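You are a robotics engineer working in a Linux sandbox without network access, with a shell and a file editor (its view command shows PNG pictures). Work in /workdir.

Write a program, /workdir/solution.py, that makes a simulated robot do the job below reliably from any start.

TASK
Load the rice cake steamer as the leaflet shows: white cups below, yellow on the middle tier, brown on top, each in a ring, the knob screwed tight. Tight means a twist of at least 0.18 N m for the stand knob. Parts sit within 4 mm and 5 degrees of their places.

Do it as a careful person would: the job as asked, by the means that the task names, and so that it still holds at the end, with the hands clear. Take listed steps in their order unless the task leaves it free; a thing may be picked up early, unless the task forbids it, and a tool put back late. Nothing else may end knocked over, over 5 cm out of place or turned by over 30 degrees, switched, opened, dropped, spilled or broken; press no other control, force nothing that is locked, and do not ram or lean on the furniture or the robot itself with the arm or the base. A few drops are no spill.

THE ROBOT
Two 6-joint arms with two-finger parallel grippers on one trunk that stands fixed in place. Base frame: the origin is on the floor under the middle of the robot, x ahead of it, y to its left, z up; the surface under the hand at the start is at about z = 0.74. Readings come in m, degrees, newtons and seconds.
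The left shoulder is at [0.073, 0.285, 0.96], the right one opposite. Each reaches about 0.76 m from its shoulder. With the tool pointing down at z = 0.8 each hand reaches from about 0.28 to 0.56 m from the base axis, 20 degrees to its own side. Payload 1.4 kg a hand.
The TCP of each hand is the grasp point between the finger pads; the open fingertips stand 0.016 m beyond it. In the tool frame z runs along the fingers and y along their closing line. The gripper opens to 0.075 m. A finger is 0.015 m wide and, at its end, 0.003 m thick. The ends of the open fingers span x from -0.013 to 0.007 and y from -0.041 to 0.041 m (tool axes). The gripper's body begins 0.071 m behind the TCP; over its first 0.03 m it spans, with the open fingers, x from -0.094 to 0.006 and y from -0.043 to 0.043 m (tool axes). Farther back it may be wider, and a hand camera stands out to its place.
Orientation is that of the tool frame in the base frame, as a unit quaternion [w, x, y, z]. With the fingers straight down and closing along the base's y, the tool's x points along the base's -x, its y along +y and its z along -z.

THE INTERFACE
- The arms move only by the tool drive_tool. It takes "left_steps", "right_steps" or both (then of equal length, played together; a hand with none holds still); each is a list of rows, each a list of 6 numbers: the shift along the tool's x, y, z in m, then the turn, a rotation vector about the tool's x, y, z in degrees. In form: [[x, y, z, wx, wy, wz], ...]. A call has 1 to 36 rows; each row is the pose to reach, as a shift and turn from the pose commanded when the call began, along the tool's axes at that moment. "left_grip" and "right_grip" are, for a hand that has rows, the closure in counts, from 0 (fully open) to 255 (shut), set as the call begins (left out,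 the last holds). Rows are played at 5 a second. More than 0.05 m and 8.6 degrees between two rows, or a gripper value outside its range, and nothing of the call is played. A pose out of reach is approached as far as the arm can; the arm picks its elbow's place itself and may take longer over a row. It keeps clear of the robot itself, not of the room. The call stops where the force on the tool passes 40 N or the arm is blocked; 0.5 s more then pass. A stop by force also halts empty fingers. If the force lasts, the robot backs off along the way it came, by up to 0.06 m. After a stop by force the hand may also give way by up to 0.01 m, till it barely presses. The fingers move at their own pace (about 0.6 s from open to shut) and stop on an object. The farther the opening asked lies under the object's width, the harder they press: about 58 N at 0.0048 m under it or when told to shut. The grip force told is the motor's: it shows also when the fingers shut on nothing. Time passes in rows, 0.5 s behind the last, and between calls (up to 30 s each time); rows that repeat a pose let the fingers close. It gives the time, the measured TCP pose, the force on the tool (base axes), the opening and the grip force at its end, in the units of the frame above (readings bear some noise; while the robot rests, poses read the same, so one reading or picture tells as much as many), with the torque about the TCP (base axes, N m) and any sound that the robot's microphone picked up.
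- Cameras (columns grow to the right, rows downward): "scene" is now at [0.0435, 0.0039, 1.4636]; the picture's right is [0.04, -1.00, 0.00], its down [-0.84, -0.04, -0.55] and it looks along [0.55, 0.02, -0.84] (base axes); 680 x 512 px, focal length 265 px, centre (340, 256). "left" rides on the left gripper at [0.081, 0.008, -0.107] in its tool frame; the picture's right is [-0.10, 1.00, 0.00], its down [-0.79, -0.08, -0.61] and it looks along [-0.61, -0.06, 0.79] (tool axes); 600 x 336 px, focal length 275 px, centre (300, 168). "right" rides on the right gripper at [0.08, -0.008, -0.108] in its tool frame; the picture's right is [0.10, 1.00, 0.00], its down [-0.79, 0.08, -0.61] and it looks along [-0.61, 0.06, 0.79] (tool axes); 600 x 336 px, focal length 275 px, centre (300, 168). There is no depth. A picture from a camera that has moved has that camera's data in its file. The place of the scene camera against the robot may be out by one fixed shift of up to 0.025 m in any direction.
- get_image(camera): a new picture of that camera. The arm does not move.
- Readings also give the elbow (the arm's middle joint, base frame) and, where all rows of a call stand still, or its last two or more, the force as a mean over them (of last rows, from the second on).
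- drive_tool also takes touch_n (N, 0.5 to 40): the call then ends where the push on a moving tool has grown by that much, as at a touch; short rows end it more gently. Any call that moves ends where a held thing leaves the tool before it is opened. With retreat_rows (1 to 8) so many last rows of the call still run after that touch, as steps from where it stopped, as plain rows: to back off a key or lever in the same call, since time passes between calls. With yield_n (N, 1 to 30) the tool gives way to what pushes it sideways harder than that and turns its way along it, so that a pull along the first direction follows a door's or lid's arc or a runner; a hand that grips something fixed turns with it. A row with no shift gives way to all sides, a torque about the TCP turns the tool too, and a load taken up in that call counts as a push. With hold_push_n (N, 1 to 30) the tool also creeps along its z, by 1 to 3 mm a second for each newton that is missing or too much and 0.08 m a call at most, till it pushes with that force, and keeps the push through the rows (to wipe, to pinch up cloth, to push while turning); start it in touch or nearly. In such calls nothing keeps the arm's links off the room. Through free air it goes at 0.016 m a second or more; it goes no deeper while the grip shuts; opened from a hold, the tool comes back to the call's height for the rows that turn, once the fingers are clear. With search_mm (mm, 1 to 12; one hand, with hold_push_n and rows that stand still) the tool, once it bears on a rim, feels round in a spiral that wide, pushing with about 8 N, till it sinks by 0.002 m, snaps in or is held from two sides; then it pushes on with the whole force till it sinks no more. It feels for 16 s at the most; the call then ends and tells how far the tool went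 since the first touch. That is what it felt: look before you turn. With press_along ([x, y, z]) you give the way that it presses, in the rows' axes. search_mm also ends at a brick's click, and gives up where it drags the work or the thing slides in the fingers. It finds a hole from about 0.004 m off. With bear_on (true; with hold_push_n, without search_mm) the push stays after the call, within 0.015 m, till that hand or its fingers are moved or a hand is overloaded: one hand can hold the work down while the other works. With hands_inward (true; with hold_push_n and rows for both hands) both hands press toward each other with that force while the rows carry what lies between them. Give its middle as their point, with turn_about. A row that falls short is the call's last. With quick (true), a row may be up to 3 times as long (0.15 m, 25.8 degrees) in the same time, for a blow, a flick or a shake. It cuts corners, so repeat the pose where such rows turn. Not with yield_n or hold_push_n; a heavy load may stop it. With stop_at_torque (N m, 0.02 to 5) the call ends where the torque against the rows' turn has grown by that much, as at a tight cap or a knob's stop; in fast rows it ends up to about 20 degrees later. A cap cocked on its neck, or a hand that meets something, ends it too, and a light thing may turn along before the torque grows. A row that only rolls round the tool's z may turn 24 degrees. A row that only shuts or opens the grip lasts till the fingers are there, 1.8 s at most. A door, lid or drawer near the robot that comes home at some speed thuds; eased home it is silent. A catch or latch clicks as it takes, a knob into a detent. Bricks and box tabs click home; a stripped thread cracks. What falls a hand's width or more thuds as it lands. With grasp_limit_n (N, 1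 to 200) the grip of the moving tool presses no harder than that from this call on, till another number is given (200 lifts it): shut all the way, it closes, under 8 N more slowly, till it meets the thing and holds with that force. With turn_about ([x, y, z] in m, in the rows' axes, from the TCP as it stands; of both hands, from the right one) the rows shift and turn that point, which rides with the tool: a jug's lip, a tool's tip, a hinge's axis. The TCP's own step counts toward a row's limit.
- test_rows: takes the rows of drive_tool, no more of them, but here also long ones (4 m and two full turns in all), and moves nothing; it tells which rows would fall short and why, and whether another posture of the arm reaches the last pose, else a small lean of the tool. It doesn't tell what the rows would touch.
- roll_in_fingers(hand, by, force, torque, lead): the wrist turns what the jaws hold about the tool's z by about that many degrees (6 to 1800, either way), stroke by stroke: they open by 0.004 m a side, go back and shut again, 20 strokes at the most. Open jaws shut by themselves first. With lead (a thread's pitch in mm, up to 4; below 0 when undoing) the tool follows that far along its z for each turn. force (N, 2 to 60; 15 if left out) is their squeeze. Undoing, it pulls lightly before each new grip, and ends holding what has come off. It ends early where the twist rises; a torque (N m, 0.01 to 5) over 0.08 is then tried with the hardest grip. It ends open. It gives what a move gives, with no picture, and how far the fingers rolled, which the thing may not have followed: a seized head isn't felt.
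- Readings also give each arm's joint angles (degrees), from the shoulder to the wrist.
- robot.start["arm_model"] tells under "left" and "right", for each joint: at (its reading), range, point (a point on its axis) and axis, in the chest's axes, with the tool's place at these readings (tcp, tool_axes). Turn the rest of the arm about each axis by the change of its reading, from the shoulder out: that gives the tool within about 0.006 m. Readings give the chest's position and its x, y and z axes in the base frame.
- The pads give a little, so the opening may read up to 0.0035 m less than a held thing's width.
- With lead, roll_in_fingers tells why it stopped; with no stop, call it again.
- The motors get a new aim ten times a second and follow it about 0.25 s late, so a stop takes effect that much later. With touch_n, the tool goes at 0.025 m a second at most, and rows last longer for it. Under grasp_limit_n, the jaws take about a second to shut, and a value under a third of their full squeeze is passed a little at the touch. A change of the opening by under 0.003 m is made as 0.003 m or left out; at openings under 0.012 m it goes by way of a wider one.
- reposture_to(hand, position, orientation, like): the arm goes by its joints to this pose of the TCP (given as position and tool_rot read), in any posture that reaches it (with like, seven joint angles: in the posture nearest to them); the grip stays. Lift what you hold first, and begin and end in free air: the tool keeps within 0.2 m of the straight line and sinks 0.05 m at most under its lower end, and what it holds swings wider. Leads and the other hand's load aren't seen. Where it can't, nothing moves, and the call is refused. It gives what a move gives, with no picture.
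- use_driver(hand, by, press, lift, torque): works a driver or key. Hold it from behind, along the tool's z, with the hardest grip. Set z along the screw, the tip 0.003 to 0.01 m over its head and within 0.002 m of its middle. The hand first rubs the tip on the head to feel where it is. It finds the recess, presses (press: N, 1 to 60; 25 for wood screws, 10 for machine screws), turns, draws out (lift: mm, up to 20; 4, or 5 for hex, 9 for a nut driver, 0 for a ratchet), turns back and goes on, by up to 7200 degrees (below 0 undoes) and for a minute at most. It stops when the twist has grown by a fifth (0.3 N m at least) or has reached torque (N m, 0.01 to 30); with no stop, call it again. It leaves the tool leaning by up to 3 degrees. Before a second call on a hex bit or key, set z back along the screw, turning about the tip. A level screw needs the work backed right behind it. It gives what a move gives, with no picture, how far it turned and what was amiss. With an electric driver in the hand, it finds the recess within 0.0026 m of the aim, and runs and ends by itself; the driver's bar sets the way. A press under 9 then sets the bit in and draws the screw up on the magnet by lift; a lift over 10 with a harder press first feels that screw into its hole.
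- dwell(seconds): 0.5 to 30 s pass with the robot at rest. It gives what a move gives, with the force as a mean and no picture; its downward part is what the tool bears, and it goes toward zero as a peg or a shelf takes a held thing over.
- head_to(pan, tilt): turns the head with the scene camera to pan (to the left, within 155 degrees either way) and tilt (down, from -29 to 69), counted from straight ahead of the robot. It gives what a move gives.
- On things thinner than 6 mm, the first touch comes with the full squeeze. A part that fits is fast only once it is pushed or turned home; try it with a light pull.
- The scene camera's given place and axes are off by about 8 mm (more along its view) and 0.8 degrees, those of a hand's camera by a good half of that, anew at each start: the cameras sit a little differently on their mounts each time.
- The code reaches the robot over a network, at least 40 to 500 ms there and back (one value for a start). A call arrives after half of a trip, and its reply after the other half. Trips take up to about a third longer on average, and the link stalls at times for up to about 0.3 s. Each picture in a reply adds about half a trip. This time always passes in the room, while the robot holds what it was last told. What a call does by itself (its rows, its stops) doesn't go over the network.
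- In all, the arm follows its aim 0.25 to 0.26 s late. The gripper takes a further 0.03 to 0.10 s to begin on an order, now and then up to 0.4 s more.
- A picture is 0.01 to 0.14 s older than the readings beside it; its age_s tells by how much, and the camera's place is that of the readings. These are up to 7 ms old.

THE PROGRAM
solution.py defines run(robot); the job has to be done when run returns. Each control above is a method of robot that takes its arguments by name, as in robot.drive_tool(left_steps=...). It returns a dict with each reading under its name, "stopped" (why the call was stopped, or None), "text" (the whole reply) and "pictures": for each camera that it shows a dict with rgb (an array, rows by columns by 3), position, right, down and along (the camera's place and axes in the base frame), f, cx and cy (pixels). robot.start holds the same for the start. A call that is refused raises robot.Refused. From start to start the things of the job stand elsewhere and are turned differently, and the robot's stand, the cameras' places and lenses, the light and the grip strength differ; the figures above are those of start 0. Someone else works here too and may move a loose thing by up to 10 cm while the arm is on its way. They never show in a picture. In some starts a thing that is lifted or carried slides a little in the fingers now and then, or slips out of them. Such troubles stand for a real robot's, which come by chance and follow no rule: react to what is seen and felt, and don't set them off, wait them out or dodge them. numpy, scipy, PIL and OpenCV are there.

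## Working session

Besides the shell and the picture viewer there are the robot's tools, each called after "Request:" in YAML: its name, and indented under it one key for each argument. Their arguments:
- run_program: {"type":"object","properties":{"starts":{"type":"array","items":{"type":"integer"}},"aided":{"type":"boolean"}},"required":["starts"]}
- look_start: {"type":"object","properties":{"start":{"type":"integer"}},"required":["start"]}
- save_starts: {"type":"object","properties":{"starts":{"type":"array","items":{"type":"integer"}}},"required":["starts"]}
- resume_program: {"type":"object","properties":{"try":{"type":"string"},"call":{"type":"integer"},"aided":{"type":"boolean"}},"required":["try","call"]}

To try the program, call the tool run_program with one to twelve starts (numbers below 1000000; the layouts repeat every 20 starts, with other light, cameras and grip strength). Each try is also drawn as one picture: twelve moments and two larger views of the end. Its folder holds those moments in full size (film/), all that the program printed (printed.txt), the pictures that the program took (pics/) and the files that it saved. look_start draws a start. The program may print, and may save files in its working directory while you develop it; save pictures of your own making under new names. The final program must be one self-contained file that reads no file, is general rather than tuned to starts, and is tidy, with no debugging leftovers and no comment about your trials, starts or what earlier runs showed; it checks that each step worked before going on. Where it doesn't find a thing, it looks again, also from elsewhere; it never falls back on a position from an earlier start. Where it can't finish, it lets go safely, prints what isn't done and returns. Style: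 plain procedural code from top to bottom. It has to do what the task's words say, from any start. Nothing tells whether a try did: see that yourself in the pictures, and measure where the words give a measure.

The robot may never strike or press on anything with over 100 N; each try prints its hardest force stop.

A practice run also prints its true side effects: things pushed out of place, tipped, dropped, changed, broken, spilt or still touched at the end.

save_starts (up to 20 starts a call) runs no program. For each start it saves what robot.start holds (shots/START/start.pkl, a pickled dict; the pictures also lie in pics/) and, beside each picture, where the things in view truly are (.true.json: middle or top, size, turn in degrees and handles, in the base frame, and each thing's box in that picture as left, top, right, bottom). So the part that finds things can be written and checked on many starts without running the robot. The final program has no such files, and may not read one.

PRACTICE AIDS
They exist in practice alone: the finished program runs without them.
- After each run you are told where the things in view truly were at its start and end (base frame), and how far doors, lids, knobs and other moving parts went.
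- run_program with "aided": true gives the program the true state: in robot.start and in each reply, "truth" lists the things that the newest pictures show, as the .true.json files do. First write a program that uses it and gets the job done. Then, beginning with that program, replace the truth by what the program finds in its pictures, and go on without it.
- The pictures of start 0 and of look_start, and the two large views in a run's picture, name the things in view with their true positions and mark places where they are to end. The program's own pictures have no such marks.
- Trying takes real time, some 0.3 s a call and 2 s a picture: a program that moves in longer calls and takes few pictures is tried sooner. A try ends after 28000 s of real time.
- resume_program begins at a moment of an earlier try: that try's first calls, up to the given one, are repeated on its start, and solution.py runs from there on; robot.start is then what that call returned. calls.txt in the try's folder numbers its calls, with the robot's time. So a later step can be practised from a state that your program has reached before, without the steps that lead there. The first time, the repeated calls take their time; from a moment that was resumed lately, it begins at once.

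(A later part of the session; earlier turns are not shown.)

```bash
cd /workdir; cat parts/00_head.py parts/10_kin.py parts/20_cam.py parts/25_rims.py
```

```text
"""Load the rice cake steamer: white cups, tier, yellow cups, tier, brown cups, knob.

Lengths are in metres and angles in degrees. A pose is [x, y, z, heading, tilt, side]:
at zero angles the fingers point down and the hand's camera is on the robot's side.
"""
import cv2
import numpy as np
from scipy import ndimage
from scipy.optimize import least_squares, minimize
from scipy.spatial.transform import Rotation

# The robot.
HANDS = ("left", "right")
SHOULDER = {"left": np.array([0.06, 0.3, 0.96]), "right": np.array([0.06, -0.3, 0.96])}
UPPER_ARM, FOREARM, WRIST_LINK = 0.264, np.array([0.245, 0.0, 0.06]), 0.074
WRIST_TO_TCP = np.array([0.044, 0.0, 0.1664])
JOINT_LOW = np.array([-140.0, -85.0, 29.0, -86.0, -85.0, -116.0])
JOINT_HIGH = np.array([140.0, 115.0, 170.0, 86.0, 85.0, 116.0])
JOINT_LAG = np.array([[-0.42, -1.55, -0.95, -0.75, -0.75, -0.65], [0.42, 1.2, 0.63, 0.65, 0.75, 0.7]])
JOINT_SOFTNESS = np.array([0.72, 0.85, 0.85, 4.6, 4.6, 4.6])
JOINT_GIVE = np.array([0.5, 0.06, 0.02, 0.06, 0.14, 0.1])
STRAIGHT_ELBOW, FULL_OPENING = 13.8, 0.075
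PARK = {"left": np.array([0.09, 0.51, 0.99, 80.0, 0.0, 0.0]),
        "right": np.array([0.25, -0.37, 0.99, -10.0, 0.0, 0.0])}
WORKPLACE = {"left": np.array([0.4, 0.15]), "right": np.array([0.4, -0.15])}
POLAR_SCALE = np.array([1, 0.007, 1, 0.002, 0.002, 0.002])
DOWN = np.diag([-1.0, 1.0, -1.0])
UP = np.array([0.0, 0.0, 1.0])

# The parts. A plate's heights count from its upper face.
TABLE_Z, MAT_Z = 0.74, 0.75
PLATE_R, PLATE_THICK, STAND_PLATE_H, TIER_PITCH = 0.0825, 0.003, 0.021, 0.042
SLEEVE_R, SLEEVE_H, POST_R, POST_TOP = 0.011, 0.039, 0.004, 0.909
RING_AT, RING_H = 0.052, 0.005
CUP_R, CUP_H, FOOT_R = 0.024, 0.028, 0.0188
KNOB_R, KNOB_H, KNOB_LEAD_IN, THREAD_PITCH = 0.015, 0.025, 0.0075, 0.00125
HOLES = np.array([[r * np.cos(np.radians(a + 90 * k)), r * np.sin(np.radians(a + 90 * k)), 0.0]
                  for k in range(4)
                  for r, a in ((0.030, 0), (0.044, 0), (0.058, 0), (0.070, 8), (0.070, -8))])
# Outlines: the rim's radius and half width, the side's two ends (radius, depth) and the side's weight.
OUTLINES = {"cup": (0.0232, 0.0008, (0.0221, 0.007), (0.0193, 0.025), 0.6),
            "knob": (0.01235, 0.0, (0.0145, 0.004), (0.0145, 0.016), 1.15)}
COLOURS = ("white", "yellow", "brown")
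# The batters' tints, log(red / green) and log(green / blue), from pale with glare to full.
TINTS = np.linspace([[0.0, 0.04], [0.12, 0.45], [0.27, 0.14]], [[0.12, 0.15], [0.26, 1.2], [0.57, 0.66]], 6)
HEIGHTS, WIDTHS = {"cup": CUP_H, "knob": KNOB_H, "tier": PLATE_THICK}, {"cup": 0.046, "knob": 0.028, "tier": 0.02}
WEIGHTS = {"cup": 0.4, "knob": 0.2, "tier": 3.0}
SURE, FAIR, FAINT = 0.46, 0.38, 0.27
LEANING, FALLEN, UPTURNED, SIDE_ON = 12, 45, 135, 0.18

# Gripping.
GRIP_POINT, HOVER = np.array([-0.004, 0.0, 0.0]), 0.045
TILTS, HEADINGS = np.arange(-30, 41, 5.0), np.arange(-135, 136, 7.5)
OPENINGS = {"cup": 0.068, "knob": 0.052, "tier": 0.046}
GRIP_HEIGHTS = {"cup": 0.0, "knob": -0.007, "tier": 0.031}
GRIP_FORCES, GRIP_STIFFNESS = {"cup": 20, "knob": 40, "tier": 200}, 12000
# Where to feel for the post: most of all along the hand's heading, the way in which its camera judges worst.
PROBES = 0.0028 * np.array([[0, 0, 0], [0, 0, 0], [1, 0, 0], [-1, 0, 0], [0.3, 1, 0], [0.3, -1, 0], [2, 0, 0], [-2, 0, 0]])

# The knob's last twist (N m, as read with the joints' friction in it) and the push that keeps the stand from spinning (N).
TWIST_AIM, TWIST_ENOUGH, TWIST_PRESS = 0.44, 0.33, 20

# The grid on which the table is mapped.
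GRID = 0.002
GRID_X, GRID_Y = np.arange(0.12, 0.9, GRID), np.arange(-0.6, 0.86, GRID)


# ---------------------------------------------------------------- geometry

def turn(axis, angle):
    """Rotations about the x, y or z axis (0, 1, 2)."""
    c, s = np.cos(np.radians(angle)), np.sin(np.radians(angle))
    R = np.zeros(np.shape(angle) + (3, 3))
    i, j = (axis + 1) % 3, (axis + 2) % 3
    R[..., axis, axis] = 1
    R[..., i, i] = R[..., j, j] = c
    R[..., j, i], R[..., i, j] = s, -s
    return R


def from_rotvec(w):
    return cv2.Rodrigues(np.radians(np.asarray(w, float)))[0]


def to_rotvec(R):
    return Rotation.from_matrix(R).as_rotvec(degrees=True)


def wrap(angle, period=360.0):
    return (angle + period / 2) % period - period / 2


def bearing(v):
    return np.degrees(np.arctan2(v[..., 1], v[..., 0]))


def lean(R):
    """The angle between a thing's own axis and the vertical."""
    return float(np.degrees(np.arccos(np.clip(R[2, 2], -1, 1))))


def flat_distance(a, b):
    return float(np.hypot(a[0] - b[0], a[1] - b[1]))


def axes_of(pose):
    return turn(2, pose[..., 3]) @ turn(1, -pose[..., 4]) @ turn(0, pose[..., 5]) @ DOWN


def pose_of(p, R):
    M = R @ DOWN
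    angles = np.stack([np.arctan2(M[..., 1, 0], M[..., 0, 0]), np.arcsin(np.clip(M[..., 2, 0], -1, 1)),
                       np.arctan2(M[..., 2, 1], M[..., 2, 2])], -1)
    return np.concatenate([np.broadcast_to(p, angles.shape), np.degrees(angles)], -1)


def raised(pose, height):
    return pose + np.array([0, 0, height, 0, 0, 0])


def forward(hand, q):
    """The TCP's place and axes at the joint angles q."""
    swing, upper = turn(2, q[..., 0]), turn(1, q[..., 1])
    fore, link = turn(1, q[..., 1] + q[..., 2] - 90), turn(1, q[..., 1] + q[..., 2] + q[..., 3] - 180)
    wrist = np.array([0.02, 0, 0]) + upper @ (UP * UPPER_ARM) + fore @ FOREARM - link @ (UP * WRIST_LINK)
    R = swing @ link @ turn(0, q[..., 4]) @ turn(2, q[..., 5]) @ DOWN
    return SHOULDER[hand] + (swing @ wrist[..., None])[..., 0] + R @ WRIST_TO_TCP, R


def inverse(hand, p, R):
    """The joint angles for a place and axes; out of reach, the elbow comes out straight."""
    wrist = p - R @ WRIST_TO_TCP - SHOULDER[hand]
    swing = bearing(wrist)
    M = turn(2, -swing) @ R @ DOWN
    pitch = np.arctan2(M[..., 0, 2], M[..., 2, 2])
    r = np.hypot(wrist[..., 0], wrist[..., 1]) - 0.02 + WRIST_LINK * np.sin(pitch)
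    z = wrist[..., 2] + WRIST_LINK * np.cos(pitch)
    fore = np.linalg.norm(FOREARM)
    bend = np.arccos(np.clip((r * r + z * z - UPPER_ARM ** 2 - fore ** 2) / (2 * UPPER_ARM * fore), -1, 1))
    shoulder = np.arctan2(r, z) - np.arctan2(fore * np.sin(bend), UPPER_ARM + fore * np.cos(bend))
    elbow = bend + np.arctan2(FOREARM[2], FOREARM[0])
    return np.degrees(np.stack([np.radians(swing), shoulder, elbow, pitch + np.pi - shoulder - elbow,
                                -np.arcsin(np.clip(M[..., 1, 2], -1, 1)),
                                np.arctan2(M[..., 1, 0], M[..., 1, 1])], -1))


def joint_error(errors, q):
    """How far the links stand from what the motors read: fixed offsets and sag under gravity."""
    sag = np.zeros(np.shape(q))
    sag[..., 1] = errors[6] * (np.sin(np.radians(q[..., 1])) - 0.3)
    sag[..., 3] = errors[7] * np.sin(np.radians(q[..., 1] + q[..., 2] + q[..., 3]))
    return errors[:6] + sag


def real_forward(hand, errors, q):
    """As forward, with the joints' errors and the tilt and shift of the arm's foot."""
    p, R = forward(hand, q + joint_error(errors, q))
    foot = from_rotvec([*errors[8:10], 0])
    return SHOULDER[hand] + errors[10:13] + (p - SHOULDER[hand]) @ foot.T, foot @ R


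def true_place(arm, q=None):
    return real_forward(arm["hand"], arm["errors"], arm["q"] if q is None else q)


def true_pose(arm):
    return pose_of(*true_place(arm))


def joints_for(arm, pose):
    """The joint angles that bring the real hand to a pose."""
    hand, errors = arm["hand"], arm["errors"]
    foot = from_rotvec([*errors[8:10], 0])
    q = inverse(hand, SHOULDER[hand] + (pose[..., :3] - SHOULDER[hand] - errors[10:13]) @ foot, foot.T @ axes_of(pose))
    return q - joint_error(errors, q - joint_error(errors, q))


def joint_room(arm, poses):
    """For each pose, the least distance of any joint from its limits, at the motors or at the links."""
    motors, links = [np.minimum(q - JOINT_LOW, JOINT_HIGH - q).min(-1)
                     for q in (joints_for(arm, poses), inverse(arm["hand"], poses[..., :3], axes_of(poses)))]
    return np.minimum(motors, links + 2)


# ---------------------------------------------------------------- pictures

def make_view(picture):
    u, _, vt = np.linalg.svd(np.array([picture["right"], picture["down"], picture["along"]], float).T)
    return {"rgb": picture["rgb"].astype(np.float32), "p": np.array(picture["position"], float), "R": u @ vt,
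            "f": picture["f"], "c": np.array([picture["cx"] - 0.5, picture["cy"] - 0.5])}


def project(view, points):
    q = (np.asarray(points) - view["p"]) @ view["R"]
    return view["f"] * q[..., :2] / np.maximum(q[..., 2:], 1e-3) + view["c"]


def in_picture(view, points, margin):
    pixels = project(view, points)
    return ((pixels > margin) & (pixels < np.array(view["rgb"].shape[1::-1]) - margin)).all(-1)


def onto_plane(view, pixels, point, normal=UP):
    d = (np.asarray(pixels, float) - view["c"]) / view["f"]
    d = np.concatenate([d, np.ones(d.shape[:-1] + (1,))], -1) @ view["R"].T
    return view["p"] + d * (np.dot(point - view["p"], normal) / (d @ normal))[..., None]


def sample(image, pixels):
    """The image at sub-pixel places (rows, columns, 2); zero outside it."""
    pixels = pixels.astype(np.float32)
    return cv2.remap(image, pixels[..., 0], pixels[..., 1], cv2.INTER_LINEAR, borderValue=0)


def warmth(rgb):
    """Red against blue: below zero on the mat, near zero on steel, above it on wood and batter."""
    return np.log((rgb[..., 0] + 6) / (rgb[..., 2] + 6))


def disc(radius):
    return cv2.getStructuringElement(cv2.MORPH_ELLIPSE, (2 * radius + 1, 2 * radius + 1))


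def dark_spots(view, p, R, half):
    """Spots the size of a steam hole on the plane (p, R): their places on it and their pixels."""
    step = 0.0006
    g = np.arange(-half, half, step)
    X, Y = np.meshgrid(g, g)
    grey = sample(view["rgb"].mean(2) + 4, project(view, p + X[..., None] * R[:, 0] + Y[..., None] * R[:, 1]))
    inside = cv2.erode((grey > 0).astype(np.uint8), disc(7), borderValue=0) > 0
    soft = cv2.GaussianBlur(grey, (0, 0), 1.2)
    dip = cv2.GaussianBlur(1 - soft / np.maximum(cv2.morphologyEx(soft, cv2.MORPH_CLOSE, disc(8)), 1), (0, 0), 2)
    peaks = (dip == cv2.dilate(dip, disc(5))) & (dip > 0.08) & inside
    yy, xx = np.mgrid[-9:10, -9:10]
    rr = np.hypot(xx, yy)
    around = (rr > 7) & (rr < 9.5)
    slope = np.linalg.pinv(np.c_[np.ones(around.sum()), xx[around], yy[around]])
    spots = []
    for y, x in np.argwhere(peaks[9:-9, 9:-9]) + 9:
        patch = soft[y - 9:y + 10, x - 9:x + 10]
        k = slope @ patch[around]
        dark = 1 - patch / np.maximum(k[0] + k[1] * xx + k[2] * yy, 1)
        depth = dark[rr < 2.5].mean()
        if depth > 0.1 and np.percentile(dark[around], 92) < 0.5 * depth:
            weight = np.clip(dark - 0.4 * depth, 0, 0.5 * depth) * (rr < 7.5)
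            spots.append(np.array([g[x], g[y]]) + step * np.array([(weight * xx).sum(), (weight * yy).sum()]) / weight.sum())
    spots = np.array(spots).reshape(-1, 2)
    return spots, project(view, p + spots @ R[:, :2].T)


def pixel_slopes(view, p, R, points):
    """The pixels of a thing's points, and how they change with its shift and turn (radians)."""
    arms = points @ R.T
    q = (arms + p - view["p"]) @ view["R"]
    D = np.zeros((len(points), 2, 3))
    D[:, 0, 0] = D[:, 1, 1] = 1
    D[:, :, 2] = -q[:, :2] / q[:, 2:]
    D = (D * (view["f"] / q[:, 2])[:, None, None]) @ view["R"].T
    return view["f"] * q[:, :2] / q[:, 2:] + view["c"], np.concatenate([D, np.cross(arms[:, None, :], D)], 2)


def belief_rows(p, R, belief):
    """Least-squares rows that hold a thing near the place and axis that it is believed to have."""
    axis, spread, tilt = R[:, 2], np.broadcast_to(belief["spread"], 3), np.radians(belief["tilt"])
    rows = np.zeros((6, 6))
    rows[:3, :3] = np.diag(1 / spread)
    rows[3:, 3:] = (np.eye(3) - np.outer(axis, axis)) / tilt + np.outer(axis, axis)
    return rows, np.r_[(belief["p"] - p) / spread, np.cross(axis, belief["R"][:, 2]) / tilt]


def fit_holes(view, spots, pairs, p, R, belief):
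    """The plate's pose, and its covariance, from pairs {hole: spot}."""
    noise = 0.2
    for step in range(6):
        pixels, slopes = pixel_slopes(view, p, R, HOLES[list(pairs)])
        miss = (spots[list(pairs.values())] - pixels) / noise
        weight = 1 / np.sqrt(1 + (miss ** 2).sum(1) / 4 * (step > 2))
        rows, rest = belief_rows(p, R, belief)
        A = np.vstack([(slopes * weight[:, None, None]).reshape(-1, 6) / noise, rows])
        cov = np.linalg.inv(A.T @ A)
        change = cov @ A.T @ np.r_[(miss * weight[:, None]).ravel(), rest]
        p, R = p + change[:3], from_rotvec(np.degrees(change[3:])) @ R
    return p, R, cov


def grow_match(view, spots, pairs, p, R, belief):
    """Add holes to a match, those first whose pixels are best foretold."""
    for _ in range(8):
        p, R, cov = fit_holes(view, spots, pairs, p, R, belief)
        pixels, slopes = pixel_slopes(view, p, R, HOLES)
        doubt = slopes @ cov @ slopes.transpose(0, 2, 1) + 0.09 * np.eye(2)
        miss = spots[None] - pixels[:, None]
        far = np.einsum("hsi,hij,hsj->hs", miss, np.linalg.inv(doubt), miss)
        fitting = [h for h in np.argsort(np.linalg.det(doubt)) if far[h].min() < 12]
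        fresh = [h for h in fitting if h not in pairs][:max(2, len(pairs) // 2)]
        grown = {h: int(far[h].argmin()) for h in fitting if h in pairs or h in fresh}
        if grown == pairs:
            break
        pairs = grown
        if len(pairs) < 3:
            break
    return pairs, p, R, cov


def find_plate(view, p, R=np.eye(3), reach=0.05, spread=0.03, tilt=5.0, least=7):
    """The pose of a plate within reach of p, from the pattern of its steam holes, or None."""
    belief = {"p": p, "R": R, "spread": spread, "tilt": tilt}
    places, spots = dark_spots(view, p, R, 0.08 + reach)
    if len(places) < least:
        return None
    at, holes = places @ [1, 1j], HOLES[:, :2] @ [1, 1j]
    guesses = []
    for h, k in ((0, 1), (1, 2), (0, 2), (2, 3), (2, 4), (3, 4), (0, 5)):
        scale = (at[None] - at[:, None]) / (holes[k] - holes[h])
        middle = at[:, None] - scale * holes[h]
        for a, b in np.argwhere((abs(abs(scale) - 1) < 0.06 + tilt / 20) & (abs(middle) < reach)):
            miss = abs(middle[a, b] + scale[a, b] * holes[:, None] - at[None]).min(1)
            guesses.append((-np.exp(-miss / 0.003).sum(), {h: a, k: b}, middle[a, b], np.angle(scale[a, b], deg=True)))
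    best = ({},)
    for _, pairs, middle, yaw in sorted(guesses, key=lambda guess: guess[0])[:12]:
        match = grow_match(view, spots, pairs, p + R[:, :2] @ [middle.real, middle.imag], R @ turn(2, yaw), belief)
        best = max(best, match, key=lambda m: len(m[0]))
        if len(best[0]) >= 10:
            break
    if len(best[0]) < min(least, 5):
        return None
    places, spots = dark_spots(view, best[1], best[2], 0.082)
    gaps = np.linalg.norm(HOLES[:, None, :2] - places[None], axis=2)
    pairs = {h: int(gaps[h].argmin()) for h in range(len(HOLES)) if len(places) and gaps[h].min() < 0.001}
    if len(pairs) < 3:
        return None
    pairs, p, found, cov = grow_match(view, spots, pairs, best[1], best[2], belief)
    if len(pairs) < least:
        return None
    quarter = 90 * np.round(bearing((R.T @ found)[:, 0]) / 90)
    return {"p": p, "R": found @ turn(2, -quarter), "cov": cov, "holes": len(pairs)}


def few_holes(view, plate):
    """The small shift of a plate on which two or more of its steam holes agree, or None."""
    gaps = (dark_spots(view, plate["p"], plate["R"], 0.085)[0][:, None] - HOLES[:, :2]).reshape(-1, 2)
    gaps = gaps[np.linalg.norm(gaps, axis=1) < 0.004]
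    agreeing = max((gaps[np.linalg.norm(gaps - gap, axis=1) < 0.0015] for gap in gaps), key=len, default=[])
    return agreeing.mean(0) if len(agreeing) >= 2 else None


def finger_outline():
    """Points on the open fingers' outline in tool axes, with the picture's side that is outside."""
    z = np.linspace(-0.024, 0.013, 20)
    back = np.c_[np.interp(z, [-0.024, 0, 0.01, 0.014], [-0.033, -0.018, -0.0098, -0.0062]), np.full(20, 0.0375), z]
    z = np.linspace(-0.044, 0.013, 20)
    front = np.c_[np.full(20, 0.0065), np.interp(z, [-0.045, -0.012, 0.004, 0.016], [0.0587, 0.0447, 0.0417, 0.0396]), z]
    one = np.vstack([back, front, np.tile([0.0055, 0.0388, 0.016], (5, 1))])
    outward = np.repeat([[-1.0, 0.0], [1.0, 0.0], [0.0, -1.0]], [20, 20, 5], axis=0)
    return np.vstack([one, one * [1, -1, 1]]), np.vstack([outward, outward * [-1, 1]])


def find_mount(arm, views):
    """Where the hand's camera really sits on its mount, from the fingers' outline in its pictures."""
    image = cv2.GaussianBlur(np.mean([np.log(v["rgb"].mean(2) + 20) for v in views], 0), (0, 0), 0.6)
    points, outward = finger_outline()
    place, axes = arm["told_mount"]

    def contrast(shifts, twist, gap):
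        view = dict(views[0], p=place, R=from_rotvec(twist) @ axes)
        pixels = project(view, points - shifts[:, None])
        step = sample(image, pixels + gap * outward) - sample(image, pixels - gap * outward)
        return np.tanh(step / 0.6).mean(1)

    across, along = np.arange(-0.012, 0.0125, 0.001), np.arange(-0.024, 0.025, 0.002)
    shifts = np.stack(np.meshgrid(across, across, along), -1).reshape(-1, 3) @ axes.T
    start = shifts[contrast(shifts, np.zeros(3), 2.0).argmax()]
    fit = minimize(lambda x: 0.002 * (x[3:] ** 2).sum() - contrast(x[None, :3] / 1000, x[3:], 0.9)[0],
                   np.r_[start * 1000, 0, 0, 0], method="Nelder-Mead",
                   options={"initial_simplex": np.r_[start * 1000, 0, 0, 0] + np.vstack([np.zeros(6), np.diag([1, 1, 1, .3, .3, .3])])})
    return np.r_[fit.x[:3] / 1000, fit.x[3:]], -fit.fun


def edge_fields(view):
    """The picture's sharp colour edges as doubled-angle vectors, weak ones raised: as they are, and softened."""
    if "edges" not in view:
        fine, broad = [[cv2.Scharr(cv2.GaussianBlur(np.sqrt(view["rgb"] / view["rgb"].mean() + 0.05), (0, 0), blur),
                                   cv2.CV_32F, i, 1 - i, scale=1 / 32) for i in (1, 0)] for blur in (0.5, 2.5)]
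        size, broad_size = [np.sqrt((gx * gx + gy * gy).sum(2)) + 1e-6 for gx, gy in (fine, broad)]
        sharp = np.maximum(size - 0.8 * broad_size, 0)
        sharp /= np.hypot(cv2.dilate(sharp, disc(1)), 0.025)
        gx, gy = fine
        field = np.dstack([(gx * gx - gy * gy).sum(2), 2 * (gx * gy).sum(2)]) * (sharp / size ** 2)[..., None]
        view["edges"] = field, 1.5 * cv2.GaussianBlur(field, (0, 0), 1.8)
    return view["edges"]


def edge_marks(view, point, along, half, soft):
    """How well the picture shows lines of some half width at points (camera axes) that run along given ways.

    Gives a mark for each point and the length that its way has in the picture.
    """
    depth = np.maximum(point[2], 0.02)
    u, v = point[:2] / depth
    nx, ny = along[1] - v * along[2], u * along[2] - along[0]
    length = np.hypot(nx, ny) + 1e-9
    nx, ny, half = nx / length, ny / length, np.maximum(view["f"] * half / depth, 0.5)
    u, v = view["f"] * u + view["c"][0], view["f"] * v + view["c"][1]
    edge = sum(sample(edge_fields(view)[int(soft)], np.dstack([u + side * half * nx, v + side * half * ny])) for side in (-1, 1))
    return (edge[..., 0] * (nx * nx - ny * ny) + edge[..., 1] * 2 * nx * ny) / 2, length


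def rim_frames(view, centres, axes):
    """Round things in the camera's axes: their centres and axes, the radius across the view and the one that points away."""
    c = ((centres - view["p"]) @ view["R"]).astype(np.float32)
    n = np.broadcast_to(axes @ view["R"], c.shape).astype(np.float32)
    a = np.cross(c + np.float32([1e-4, 0, 0]), n)
    a /= np.linalg.norm(a, axis=1)[:, None]
    return [x.T[..., None] for x in (c, n, a, np.cross(n, a))]


def outline_marks(view, kind, centres, axes, soft=False, spokes=48):
    """How well the picture shows a cup or the knob with its top at each of these centres: its rim and its sides."""
    if kind == "whole":
        return whole_marks(view, centres, axes, soft, spokes // 2)
    radius, half, (upper, first), (lower, last), weight = OUTLINES[kind]
    c, n, a, b = rim_frames(view, centres, axes)
    width = np.clip(-(n * c).sum(0) / np.linalg.norm(c, axis=0), 0.1, 1)
    angle = (np.arange(spokes, dtype=np.float32) + 0.5) * 2 * np.pi / spokes
    angle = np.arctan2(np.sqrt(width) * np.sin(angle), np.cos(angle))
    cos, sin = np.cos(angle), np.sin(angle)
    rim = edge_marks(view, c + radius * (cos * a + sin * b), cos * b - sin * a, half, soft)[0].mean(1)
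    side, down = np.repeat(np.float32([-1, 1]), 5), np.tile(np.linspace(0, 1, 5, dtype=np.float32), 2)
    slant = side * a * (lower - upper) - n * (last - first)
    wall = edge_marks(view, c + side * a * upper - n * first + down * slant, slant, 0, soft)[0].mean(1)
    return rim + np.clip(weight - width[:, 0], 0, 0.35) * (wall - rim)


def whole_parts(view, centres, axes, soft, spokes):
    """Marks and lengths along all that is in sight of a cup's rim, its foot and its two sides."""
    c, n, a, b = rim_frames(view, centres, axes)
    away, share = (n * c).sum(0), (np.arange(spokes, dtype=np.float32) + 0.5) / spokes
    limb = np.arccos(np.clip((away * (CUP_R - FOOT_R) / CUP_H - CUP_R) / ((b * c).sum(0) + 1e-6), -1, 1))
    parts = []
    for radius, depth, hidden in ((CUP_R - 0.0004, 0, limb * (away > 0)), (FOOT_R, CUP_H, limb * (away < CUP_H))):
        angle = hidden + 2 * (np.pi - hidden) * share
        parts.append(edge_marks(view, c - depth * n + radius * (np.cos(angle) * b + np.sin(angle) * a),
                                radius * 2 * (np.pi - hidden) * (np.cos(angle) * a - np.sin(angle) * b), 0, soft))
    for side in (-1, 1):
        out = np.cos(limb) * b + side * np.sin(limb) * a
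        slant = out * (FOOT_R - CUP_R + 0.001) - n * CUP_H
        parts.append(edge_marks(view, c + out * (CUP_R - 0.001) + share * slant, 1.5 * slant * np.sin(limb), 0, soft))
    return np.array(parts).transpose(1, 0, 2, 3)


def whole_marks(view, centres, axes, soft, spokes):
    """How well the picture shows the whole outline of a cup in each of these poses."""
    marks, lengths = whole_parts(view, centres, axes, soft, spokes)
    return np.minimum((marks * lengths).sum((0, 2)) / lengths.sum((0, 2)), marks[0].mean(1) + 0.08)


def part_marks(view, cup):
    """How well the picture shows a cup's rim, its foot and each of its sides."""
    return whole_parts(view, cup["p"][None], cup["R"][None, :, 2], False, 24)[0].mean((1, 2))


def axes_along(axis):
    """The axes of a thing that leans so that its own vertical is this axis."""
    pivot = np.cross(UP, axis)
    return from_rotvec(pivot / (np.linalg.norm(pivot) + 1e-12) * np.degrees(np.arccos(np.clip(axis[2], -1, 1))))


def facing(view, centres, axes):
    """How squarely things turn their tops to the camera: 1 from straight above, 0 from the side."""
    sight = view["p"] - centres
    return (sight * axes).sum(-1) / np.linalg.norm(sight, axis=-1)


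def shows_batter(view, p, R, least=SIDE_ON):
    """Whether a cup in this pose stands, and lets the camera look into it."""
    return lean(R) <= FALLEN and facing(view, p, R[:, 2]) > least


def fit_outline(view, kind, p, R, spread, tilt, whole=False):
    """The pose of a cup or the knob near a believed one that best fits the picture, with its mark."""
    rng, scale = np.random.default_rng(0), np.r_[np.broadcast_to(spread, 3), [np.radians(tilt)] * 2]
    outline = "whole" if whole or kind == "cup" and not shows_batter(view, p, R) else kind

    def poses(x):
        axes = R[:, 2] + (x * scale)[:, 3:] @ R[:, :2].T
        return p + (x * scale)[:, :3], axes / np.linalg.norm(axes, axis=1)[:, None]

    x = rng.normal(size=(3000, 5)) * rng.choice([0.3, 1.0], (3000, 1))
    for step in range(22):
        soft = step < 3 and np.linalg.norm(p - view["p"]) < 0.5
        doubt = 0.012 * np.log1p(6 * x ** 2).sum(1) + 0.05 * np.maximum(abs(x) - 2.5, 0).sum(1)
        x = x[np.argsort(doubt - outline_marks(view, outline, *poses(x), soft))[:80 - 3 * step]]
        a, b, c = x[rng.integers(len(x), size=(3, 350))]
        x = np.vstack([x, a + rng.uniform(0.1, 0.7, (350, 1)) * (b - c) + 0.2 * 0.85 ** step * rng.normal(size=a.shape)])
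    centres, axes = poses(x[:1])
    return {"kind": kind, "p": centres[0], "R": axes_along(axes[0]), "mark": outline_marks(view, outline, centres, axes)[0]}
```

```bash
cd /workdir; cat parts/30_space.py parts/40_move.py
```

```text
# ---------------------------------------------------------------- free space

def hand_points(hand, opening):
    """Points on the surface of the fingers, gripper and camera, in tool axes."""
    half, points = opening / 2, []
    for z in np.linspace(0.016, -0.056, 10):
        back = np.interp(z, [-0.06, -0.02, 0, 0.016], [-0.075, -0.033, -0.019, -0.011])
        thick = np.interp(z, [-0.06, -0.045, -0.012, 0.016], [0.024, 0.021, 0.007, 0.003])
        points += [(x, s * (half + thick), z) for s in (-1, 1) for x in np.linspace(back, 0.007, int((0.007 - back) / 0.01) + 2)]
        points += [(x, s * half, z) for s in (-1, 1) for x in (back, 0.007)]
    for z, wide, step in ((-0.062, max(half + 0.024, 0.05), 0.01), (-0.08, 0.05, 0.02), (-0.1, 0.05, 0.02)):
        xs, ys = np.linspace(-0.094, 0.007, int(0.1 / step) + 1), np.linspace(-wide, wide, int(0.1 / step) + 1)
        points += [(x, y, z) for x in xs for y in ys if z > -0.07 or x in xs[[0, -1]] or abs(y) == wide]
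    points += [(-0.044 + 0.032 * np.cos(a), 0.032 * np.sin(a), z)
               for a in np.linspace(0, 2 * np.pi, 10, endpoint=False) for z in (-0.125, -0.15)]
    side = 0.008 if hand == "left" else -0.008
    cube = np.stack(np.meshgrid(*[[-0.017, 0, 0.017]] * 3), -1).reshape(-1, 3) @ turn(1, -37.6).T
    bracket = [(x, side * x / 0.08 + y, -0.115 - 0.2 * (0.08 - x)) for x in np.arange(-0.01, 0.08, 0.012) for y in (-0.007, 0.007)]
    return np.vstack([points, cube + [0.088, side, -0.116], bracket])


def circle(radius, z, count):
    a = np.linspace(0, 2 * np.pi, count, endpoint=False)
    return np.c_[radius * np.cos(a), radius * np.sin(a), np.full(count, z)]


def body_points(arm, opening=None):
    """The hand's points and those of what it holds."""
    points = hand_points(arm["hand"], arm["opening"] if opening is None else opening)
    held = arm["held"]
    if held is None:
        return points
    shape = {"cup": np.vstack([circle(CUP_R, 0, 12), circle(0.019, -CUP_H, 12)]),
             "knob": np.vstack([circle(KNOB_R, 0, 8), circle(0.01, -KNOB_H, 8)]),
             "tier": np.vstack([circle(r, -PLATE_THICK, int(r * 450)) for r in np.linspace(0.006, PLATE_R, 7)])}[held["kind"]]
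    return np.vstack([points, held["p"] + shape @ held["R"].T])


def ring_place(job, ring):
    return job["top"]["p"] + job["top"]["R"] @ turn(2, 45 + 90 * ring) @ [RING_AT, 0, 0]


def from_front(job, points):
    """How far points lie behind the mat's front edge, which is close to the table's."""
    way, edge = job["front"]
    return ((points[..., 0] + 1j * points[..., 1]) / way).real - edge


def middle_of(thing):
    return thing["p"] - HEIGHTS[thing["kind"]] / 2 * thing["R"][:, 2]


def obstacles(job, skip=None):
    """What stands on the table, as upright cylinders (x, y, radius, top)."""
    plate = job["top"]["p"]
    found = [(*plate[:2], PLATE_R, plate[2] + RING_H), (*plate[:2], SLEEVE_R, plate[2] + SLEEVE_H),
             (*plate[:2], POST_R, POST_TOP)]
    found += [(*ring_place(job, ring)[:2], CUP_R, plate[2] + CUP_H) for ring in job["filled"]]
    for thing in job["things"]:
        (x, y, z), slope = middle_of(thing), np.sin(np.radians(lean(thing["R"])))
        top = z + abs(thing["p"][2] - z)
        if thing["kind"] == "tier":
            found.append((x, y, PLATE_R, top + RING_H + slope * (0.025 if thing is skip else PLATE_R)))
        if thing is not skip:
            found.append({"cup": (x, y, CUP_R + 0.004 * slope, top + CUP_R * slope),
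                          "knob": (x, y, KNOB_R, top), "tier": (x, y, SLEEVE_R, top + SLEEVE_H)}[thing["kind"]])
    return np.array(found + job["clutter"])


def clearance(job, arm, poses, points, cylinders):
    """For each pose, the least gap between the given points (or the wrist's motor) and the room."""
    R = axes_of(poses)
    q = inverse(arm["hand"], poses[:, :3], R)
    link = turn(2, q[:, 0]) @ turn(1, q[:, 1] + q[:, 2] + q[:, 3] - 180)
    motor = np.array([(x, y, z) for x in (0.04, 0.06, 0.085) for y, z in ((-0.03, 0), (-0.02, -0.025), (0, -0.033), (0.02, -0.025), (0.03, 0))])
    cloud = np.concatenate([points @ R.transpose(0, 2, 1),
                            motor @ link.transpose(0, 2, 1) - (R @ WRIST_TO_TCP)[:, None]], 1) + poses[:, None, :3]
    x, y, z = cloud.astype(np.float32).transpose(2, 0, 1)
    back = job["back"][np.clip((y - GRID_Y[0]) / GRID, 0, len(GRID_Y) - 1).astype(int)]
    gap = np.minimum.reduce([z - MAT_Z + 0.006, np.maximum(x - 0.17, z - 0.865), y - job["wall"],
                             0.866 * (back - x) + 0.5 * (z - TABLE_Z)]).min(1)
    for cx, cy, radius, top in cylinders:
        near = np.hypot(poses[:, 0] - cx, poses[:, 1] - cy) < radius + 0.22
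        near &= z.min(1) < top + 0.04
        if near.any():
            out, over = np.hypot(x[near] - cx, y[near] - cy) - radius, z[near] - top
            apart = np.where((out > 0) & (over > 0), np.hypot(out, over), np.maximum(out, over))
            gap[near] = np.minimum(gap[near], apart.min(1))
    return np.minimum(gap, 0.04)


def to_polar(hand, pose):
    offset = pose[:3] - SHOULDER[hand]
    return np.array([np.hypot(*offset[:2]), bearing(offset), pose[2], wrap(pose[3] - bearing(offset)), pose[4], pose[5]])


def from_polar(hand, polar):
    r, a = polar[..., 0], np.radians(polar[..., 1])
    return np.stack([SHOULDER[hand][0] + r * np.cos(a), SHOULDER[hand][1] + r * np.sin(a), polar[..., 2],
                     polar[..., 1] + polar[..., 3], polar[..., 4], polar[..., 5]], -1)


def leg_length(a, b):
    """The way between two polar poses, with a turn of 7 degrees counted as 0.04 m."""
    d = b - a
    shift = np.linalg.norm([d[0], np.radians(d[1]) * max(a[0], b[0]), d[2]])
    return max(shift, np.linalg.norm([d[1] + d[3], d[4], d[5]]) * 0.04 / 7)


def grow_route(start, end, low, high, free_share, rng):
    """Grow two random trees, from the start and from the end, till they meet; give the corners between, or None."""
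    trees = [([start], [None]), ([end], [None])]
    for step in range(700):
        nodes = trees[step % 2][0]
        target = rng.uniform(low, high)
        if rng.random() < 0.5:
            target = np.clip(nodes[rng.integers(len(nodes))] + rng.normal(size=6) * 0.04 / POLAR_SCALE * (rng.random(6) < 0.5), low, high)
        for joining, (nodes, parents) in enumerate((trees[step % 2], trees[1 - step % 2])):
            near = np.linalg.norm((nodes - target) * POLAR_SCALE, axis=1).argmin()
            share = free_share(nodes[near], target)
            if share < 0.1:
                break
            target = nodes[near] + (1 if share == 1 else 0.7 * share) * (target - nodes[near])
            nodes.append(target)
            parents.append(near)
            if joining and share == 1:
                halves = [[len(nodes) - 1] for nodes, _ in trees]
                for half, (_, parents) in zip(halves, trees):
                    while half[-1]:
                        half.append(parents[half[-1]])
                return [trees[0][0][i] for i in halves[0][::-1]] + [trees[1][0][i] for i in halves[1][1:]]
    return None


def shorten(route, free_share, rng):
    """Drop corners from a route, and pull the others toward the line between their neighbours."""
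    for _ in range(5):
        i = 0
        while i < len(route) - 2:
            reach = next((j for j in range(len(route) - 1, i + 1, -1) if free_share(route[i], route[j]) == 1), i + 1)
            route, i = route[:i + 1] + route[reach:], i + 1
        for i in list(range(1, len(route) - 1)) * 5:
            between = route[i - 1] + rng.uniform(0.2, 0.8) * (route[i + 1] - route[i - 1])
            corner = route[i] + rng.uniform(0.2, 1) * (between - route[i]) * (rng.random(6) < 0.5)
            if free_share(route[i - 1], corner) == free_share(corner, route[i + 1]) == 1:
                route[i] = corner
    return route


def plan_route(job, arm, goal):
    """The corners (polar poses) of a short route that keeps clear of everything, and a load well over the table; or None."""
    hand, points, cylinders = arm["hand"], body_points(arm), obstacles(job)
    start, end = to_polar(hand, true_pose(arm)), to_polar(hand, goal)
    ends = from_polar(hand, np.array([start, end]))
    end_gaps, end_room = clearance(job, arm, ends, points, cylinders), joint_room(arm, ends)

    def free_share(a, b):
        poses = from_polar(hand, np.linspace(a, b, int(np.linalg.norm((b - a) * POLAR_SCALE) / 0.01) + 2)[1:])
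        away = np.linalg.norm(poses[:, None, :3] - ends[:, :3], axis=2) + 0.001 * abs(wrap(poses[:, None, 3] - ends[:, 3]))
        needed = np.minimum((np.minimum(end_gaps - 0.002, 0.01) + 10 * margin * np.maximum(away - 0.03, 0)).min(1), margin)
        free = joint_room(arm, poses) > np.minimum((end_room - 0.5 + 20 * away).min(1), 1)
        if arm["held"] is not None:
            free &= from_front(job, poses) > np.minimum((from_front(job, ends) - 0.015 + 0.3 * np.minimum(away, 0.2)).min(1), inward)
        free &= clearance(job, arm, poses, points, cylinders) >= needed
        return 1 if free.all() else free.argmin() / len(free)

    slant = 15 * (arm["held"] is None)
    low = np.minimum(np.minimum(start, end) - [0.12, 20, 0.01, 45, slant, 0], [0.3, 180, 2, 180, 90, 90])
    high = np.maximum(np.maximum(start, end) + [0.03, 20, 0.05, 45, slant, 0], [0, -180, 1.0, -180, -90, -90])
    rng = np.random.default_rng(int(arm["reply"]["time_s"] * 10))
    for margin, inward in ((0.022, 0.1), (0.015, 0.07), (0.015, 0.03), (0.009, -1)):
        route = [start, end] if free_share(start, end) == 1 else grow_route(start, end, np.maximum(low, [0.2] + [-180] * 5), high, free_share, rng)
        if route is not None:
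            return shorten(route, free_share, rng)
    return None


# ---------------------------------------------------------------- moving

def read_place(reply, hand):
    w, x, y, z = reply[hand + "_tool_rot"]
    return np.array(reply[hand + "_position"]), Rotation.from_quat([x, y, z, w]).as_matrix()


def read_joints(reply, hand):
    """The motors' angles, refined by the finer reading of the TCP's place."""
    p, R = read_place(reply, hand)
    q = np.array(reply[hand + "_joint angles"])[[0, 1, 3, 4, 5, 6]] * [1, 1, 1, 1, -1, -1] + [0, 0, 0, 0, 90, 0]
    if hand == "left":
        q *= [-1, 1, 1, 1, -1, -1]
    places = forward(hand, q + np.vstack([np.zeros(6), 0.01 * np.eye(6)]))[0]
    slopes = (places[1:] - places[0]).T / 0.01
    return q + slopes.T @ np.linalg.solve(slopes @ slopes.T + 1e-6 * np.eye(3), p - places[0])


def new_arm(start, hand):
    q = read_joints(start, hand)
    p, R = forward(hand, q)
    view = make_view(start["pictures"][hand])
    mount = R.T @ (view["p"] - p), R.T @ view["R"]
    return {"hand": hand, "q": q, "aim": q, "aim_known": False, "errors": np.zeros(13), "told_mount": mount,
            "mount": mount, "lag": JOINT_LAG.copy(), "nudge": 0.75 * JOINT_LAG, "opening": FULL_OPENING,
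            "held": None, "reply": start}


def take_readings(job, reply):
    for hand, arm in job["arms"].items():
        q = read_joints(reply, hand)
        arm["aim"] = arm["aim"] if arm["aim_known"] else q
        arm.update(q=q - JOINT_GIVE * (arm["aim"] - q), opening=reply[hand + "_opening"], reply=reply)


def drive(job, arm, aims, opening=None, **options):
    """Play motor aims as rows. False where the robot cut the call short."""
    hand, aims = arm["hand"], list(aims)
    if opening is not None:
        options[hand + "_grip"] = int(np.clip(round(255 * (1 - opening / FULL_OPENING)), 0, 255))
    while aims:
        p0, R0 = forward(hand, arm["aim"])
        rows, last = [np.zeros(6)], arm["aim"]
        while aims and len(rows) <= 36 and np.linalg.norm(rows[-1][3:]) < 100:
            for share in (1, 0.5, 0.25, 0.1, 0.02):
                aim = last + share * (aims[0] - last)
                p, R = forward(hand, aim)
                row = np.r_[R0.T @ (p - p0), to_rotvec(R0.T @ R)]
                if np.linalg.norm((row - rows[-1])[:3]) < 0.049 and np.linalg.norm((row - rows[-1])[3:]) < 8.5:
                    break
            if share == 1:
                aims.pop(0)
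            rows.append(row)
            last = aim
        reply = job["robot"].drive_tool(**{hand + "_steps": np.array(rows[1:]).tolist()}, **options)
        cut_short = reply["stopped"] or "as far as the arm can" in reply["text"]
        arm["aim"] = last
        for either in job["arms"].values():
            either["aim_known"] &= not cut_short
        take_readings(job, reply)
        if cut_short:
            return False
    return True


def reset_aim(job, arm):
    """In free air, set the motors' aim to a known value."""
    q = np.clip(arm["q"], JOINT_LOW, JOINT_HIGH)
    p, R = forward(arm["hand"], q)
    x, y, z, w = Rotation.from_matrix(R).as_quat().tolist()
    try:
        reply = job["robot"].reposture_to(hand=arm["hand"], position=p.tolist(), orientation=[w, x, y, z])
    except job["robot"].Refused:
        return
    arm.update(aim=q, aim_known=not reply["stopped"])
    take_readings(job, reply)


def point_slopes(arm, point, q):
    """Where a point of the tool is, and how it moves with each joint."""
    p, R = true_place(arm, q + np.vstack([np.zeros(6), 0.01 * np.eye(6)]))
    places = p + R @ point
    return places[0], (places[1:] - places[0]) / 0.01


def bearing_aim(arm, q):
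    """The motor aims that bear the held thing, or press it down, at the angles q, friction aside."""
    held = arm["held"]
    if held is None:
        return q.copy()
    lift = WEIGHTS[held["kind"]] - held.get("press", 0)
    return q + JOINT_SOFTNESS * lift * np.degrees(point_slopes(arm, held["p"], q)[1][:, 2])


def lags(arm, q):
    """How far each joint stays behind its aim on its way back and forth; the shoulder's friction grows with the reach."""
    p, R = forward(arm["hand"], q)
    reach = flat_distance(p + R @ [-0.04, 0, -0.1], SHOULDER[arm["hand"]])
    return arm["lag"] * [1, (reach + 0.04) / 0.46, 1, 1, 1, 1]


def within_reach(q):
    """Joint angles with too straight an elbow bent again, which draws the wrist back toward the shoulder."""
    return q + np.maximum(JOINT_LOW[2] - q[..., 2:3], 0) * [0, -0.49, 1, -0.51, 0, 0]


def paced(arm, path):
    """Add rows to a path where the elbow is nearly straight: there the links catch up with the motors only slowly."""
    path = np.vstack([arm["q"], path])
    links = inverse(arm["hand"], *true_place(arm, path))
    bend = np.maximum(np.minimum(path[:, 2], links[:, 2]) - STRAIGHT_ELBOW, 10)
    change = abs(np.diff(links - path, axis=0)).max(1) + abs(np.diff(4.5 / np.sin(np.radians(bend))))
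    rows = np.r_[0, np.cumsum(np.maximum(change, 1))]
    times = np.linspace(0, rows[-1], int(rows[-1] + 1.7))[1:]
    return np.stack([np.interp(times, rows, angles) for angles in path.T], 1)


def follow(job, arm, path, opening=None, **options):
    """Follow motor angles, leading each joint by the lag that its friction causes."""
    path = paced(arm, within_reach(path))
    steps = np.diff(np.vstack([arm["q"], path]), axis=0)
    lead, aims = np.clip(arm["aim"] - bearing_aim(arm, arm["q"]), *lags(arm, arm["q"])), []
    for q, step in zip(path, steps):
        lead = np.clip(lead + 6 * step, *lags(arm, q))
        aims.append(np.clip(bearing_aim(arm, q) + lead, JOINT_LOW - 1.5, JOINT_HIGH + 1.5))
    done = drive(job, arm, aims + aims[-1:] * 2, opening, **options)
    if done and arm["aim_known"] and arm["held"] is None and np.linalg.norm(steps.sum(0)) > 25:
        ratio = (arm["aim"] - arm["q"]) / lags(arm, arm["q"])
        slid = (np.outer([-1, 1], steps[-3:].sum(0)) > 0.5) & (ratio > 0)
        arm["lag"] = np.clip(arm["lag"] * (1 + 0.15 * slid * (ratio - 1)) / JOINT_LAG, 0.5, 1.7) * JOINT_LAG
    return done


def eased(start, end, rows):
    """Rows from start to end that begin and end gently."""
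    pace = np.minimum(np.minimum(np.arange(rows) + 0.7, rows - np.arange(rows) - 0.6), 2.5)
    return start + (np.cumsum(pace) / pace.sum())[:, None] * (end - start)


def travel(job, arm, goal, opening=None):
    """Go to a pose by a clear route, once the other arm is out of the way."""
    other = job["arms"]["left" if arm["hand"] == "right" else "right"]
    if goal is not PARK[arm["hand"]] and not park(job, other):
        return False
    if not arm["aim_known"]:
        reset_aim(job, arm)
    route = plan_route(job, arm, goal)
    if route is None:
        return False
    stride = 0.042 if arm["held"] is None else 0.032
    legs = [eased(a, b, int(leg_length(a, b) / stride + 2.8)) for a, b in zip(route, route[1:]) if leg_length(a, b) > 0.001]
    polar = np.vstack(legs + [route[-1]])
    return follow(job, arm, joints_for(arm, from_polar(arm["hand"], polar)), opening)


def straight(job, arm, goal, stride=0.012, opening=None):
    """Go to a nearby pose in a straight line."""
    start = true_pose(arm)
    goal = np.r_[goal[:3], start[3] + wrap(goal[3] - start[3]), goal[4:]]
    rows = int(max(np.linalg.norm(goal[:3] - start[:3]) / stride, np.linalg.norm(goal[3:] - start[3:]) / 5) + 2.5)
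    return follow(job, arm, joints_for(arm, eased(start, goal, rows)), opening)


def slack(arm):
    """The motor aims that leave every joint where it is, in the middle of its friction."""
    return bearing_aim(arm, arm["q"]) + lags(arm, arm["q"]).mean(0)


def landing(arm, point, q, z):
    """Where a point of the tool comes down to the height z if the shoulder alone lowers the arm."""
    place, slopes = point_slopes(arm, point, q)
    return place if z is None else place + slopes[1] * (z - place[2]) / slopes[1, 2]


def swung_up(arm, pose, height):
    """The pose from which the shoulder alone lowers the arm by this height to a given pose."""
    q = joints_for(arm, pose)
    q[1] += height / point_slopes(arm, GRIP_POINT, q)[1][1, 2]
    return pose_of(*true_place(arm, q))


def trim(job, arm, point, target, tolerance, sinking=False):
    """Bring a point of the tool over a target with the two wrist joints, each with a run-up against its friction."""
    rest = slack(arm)
    for attempt in range(10):
        here, *moved = [landing(arm, point, arm["q"] + 0.1 * step, target[2] if sinking else None)[:2]
                        for step in np.vstack([np.zeros(6), np.eye(6)[3:5]])]
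        if flat_distance(here, target) < tolerance * (1 + attempt // 3 / 2):
            return True
        slopes = (np.array(moved) - here) / 0.1
        change = np.linalg.solve(slopes.T, target[:2] - here)
        if abs(change).max() > 4.5:
            return False
        joints = 3 + np.flatnonzero(abs(change) * np.linalg.norm(slopes, axis=1) > tolerance / 2)
        way, goal = np.sign(change[joints - 3]), arm["q"][joints] + change[joints - 3]
        rest[3:5] = slack(arm)[3:5]
        side, back, final = (way > 0).astype(int), rest.copy(), rest.copy()
        aim = bearing_aim(arm, arm["q"])[joints] + change[joints - 3]
        back[joints], final[joints] = aim - 1.3 * way + arm["lag"][1 - side, joints], aim + arm["nudge"][side, joints]
        if not drive(job, arm, [back] * 2 + [final] * 3):
            return False
        arm["nudge"][side, joints] += 0.6 * np.clip(goal - arm["q"][joints], -0.7, 0.7)
    return False


def sink(job, arm, point, z, beyond=0.8):
    """Lower the arm by its shoulder alone till a point of the tool is at the height z or rests on something."""
    for push in (beyond, beyond + 1.0):
        place, slopes = point_slopes(arm, point, arm["q"])
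        start, shoulder, lag = slack(arm), bearing_aim(arm, arm["q"])[1], lags(arm, arm["q"])[1, 1]
        start[1] = max(arm["aim"][1], shoulder + 0.7 * lag)
        end = np.r_[start[0], shoulder + (z - place[2]) / slopes[1, 2] + lag + push, start[2:]]
        if not drive(job, arm, list(np.linspace(start, end, 6)) + [end]) or point_slopes(arm, point, arm["q"])[0][2] < z + 0.002:
            break
    return point_slopes(arm, point, arm["q"])[0]


def settle(job, arm):
    """Wait till the arm is at rest."""
    for _ in range(5):
        before = true_place(arm)[0]
        take_readings(job, job["robot"].dwell(seconds=0.5))
        if np.linalg.norm(true_place(arm)[0] - before) < 0.0003:
            break


def look(job, arm):
    """A picture from the resting hand's camera, placed where that camera really is."""
    settle(job, arm)
    view = make_view(job["robot"].get_image(camera=arm["hand"])["pictures"][arm["hand"]])
    p, R = true_place(arm)
    return dict(view, p=p + R @ arm["mount"][0], R=R @ arm["mount"][1], q=arm["q"])


def look_from_head(job):
    view = make_view(job["robot"].get_image(camera="scene")["pictures"]["scene"])
    return dict(view, p=view["p"] + job["head_error"][:3], R=from_rotvec(job["head_error"][3:]) @ view["R"])


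def park(job, arm):
    return np.linalg.norm(true_pose(arm)[:3] - PARK[arm["hand"]][:3]) < 0.03 or travel(job, arm, PARK[arm["hand"]])
```

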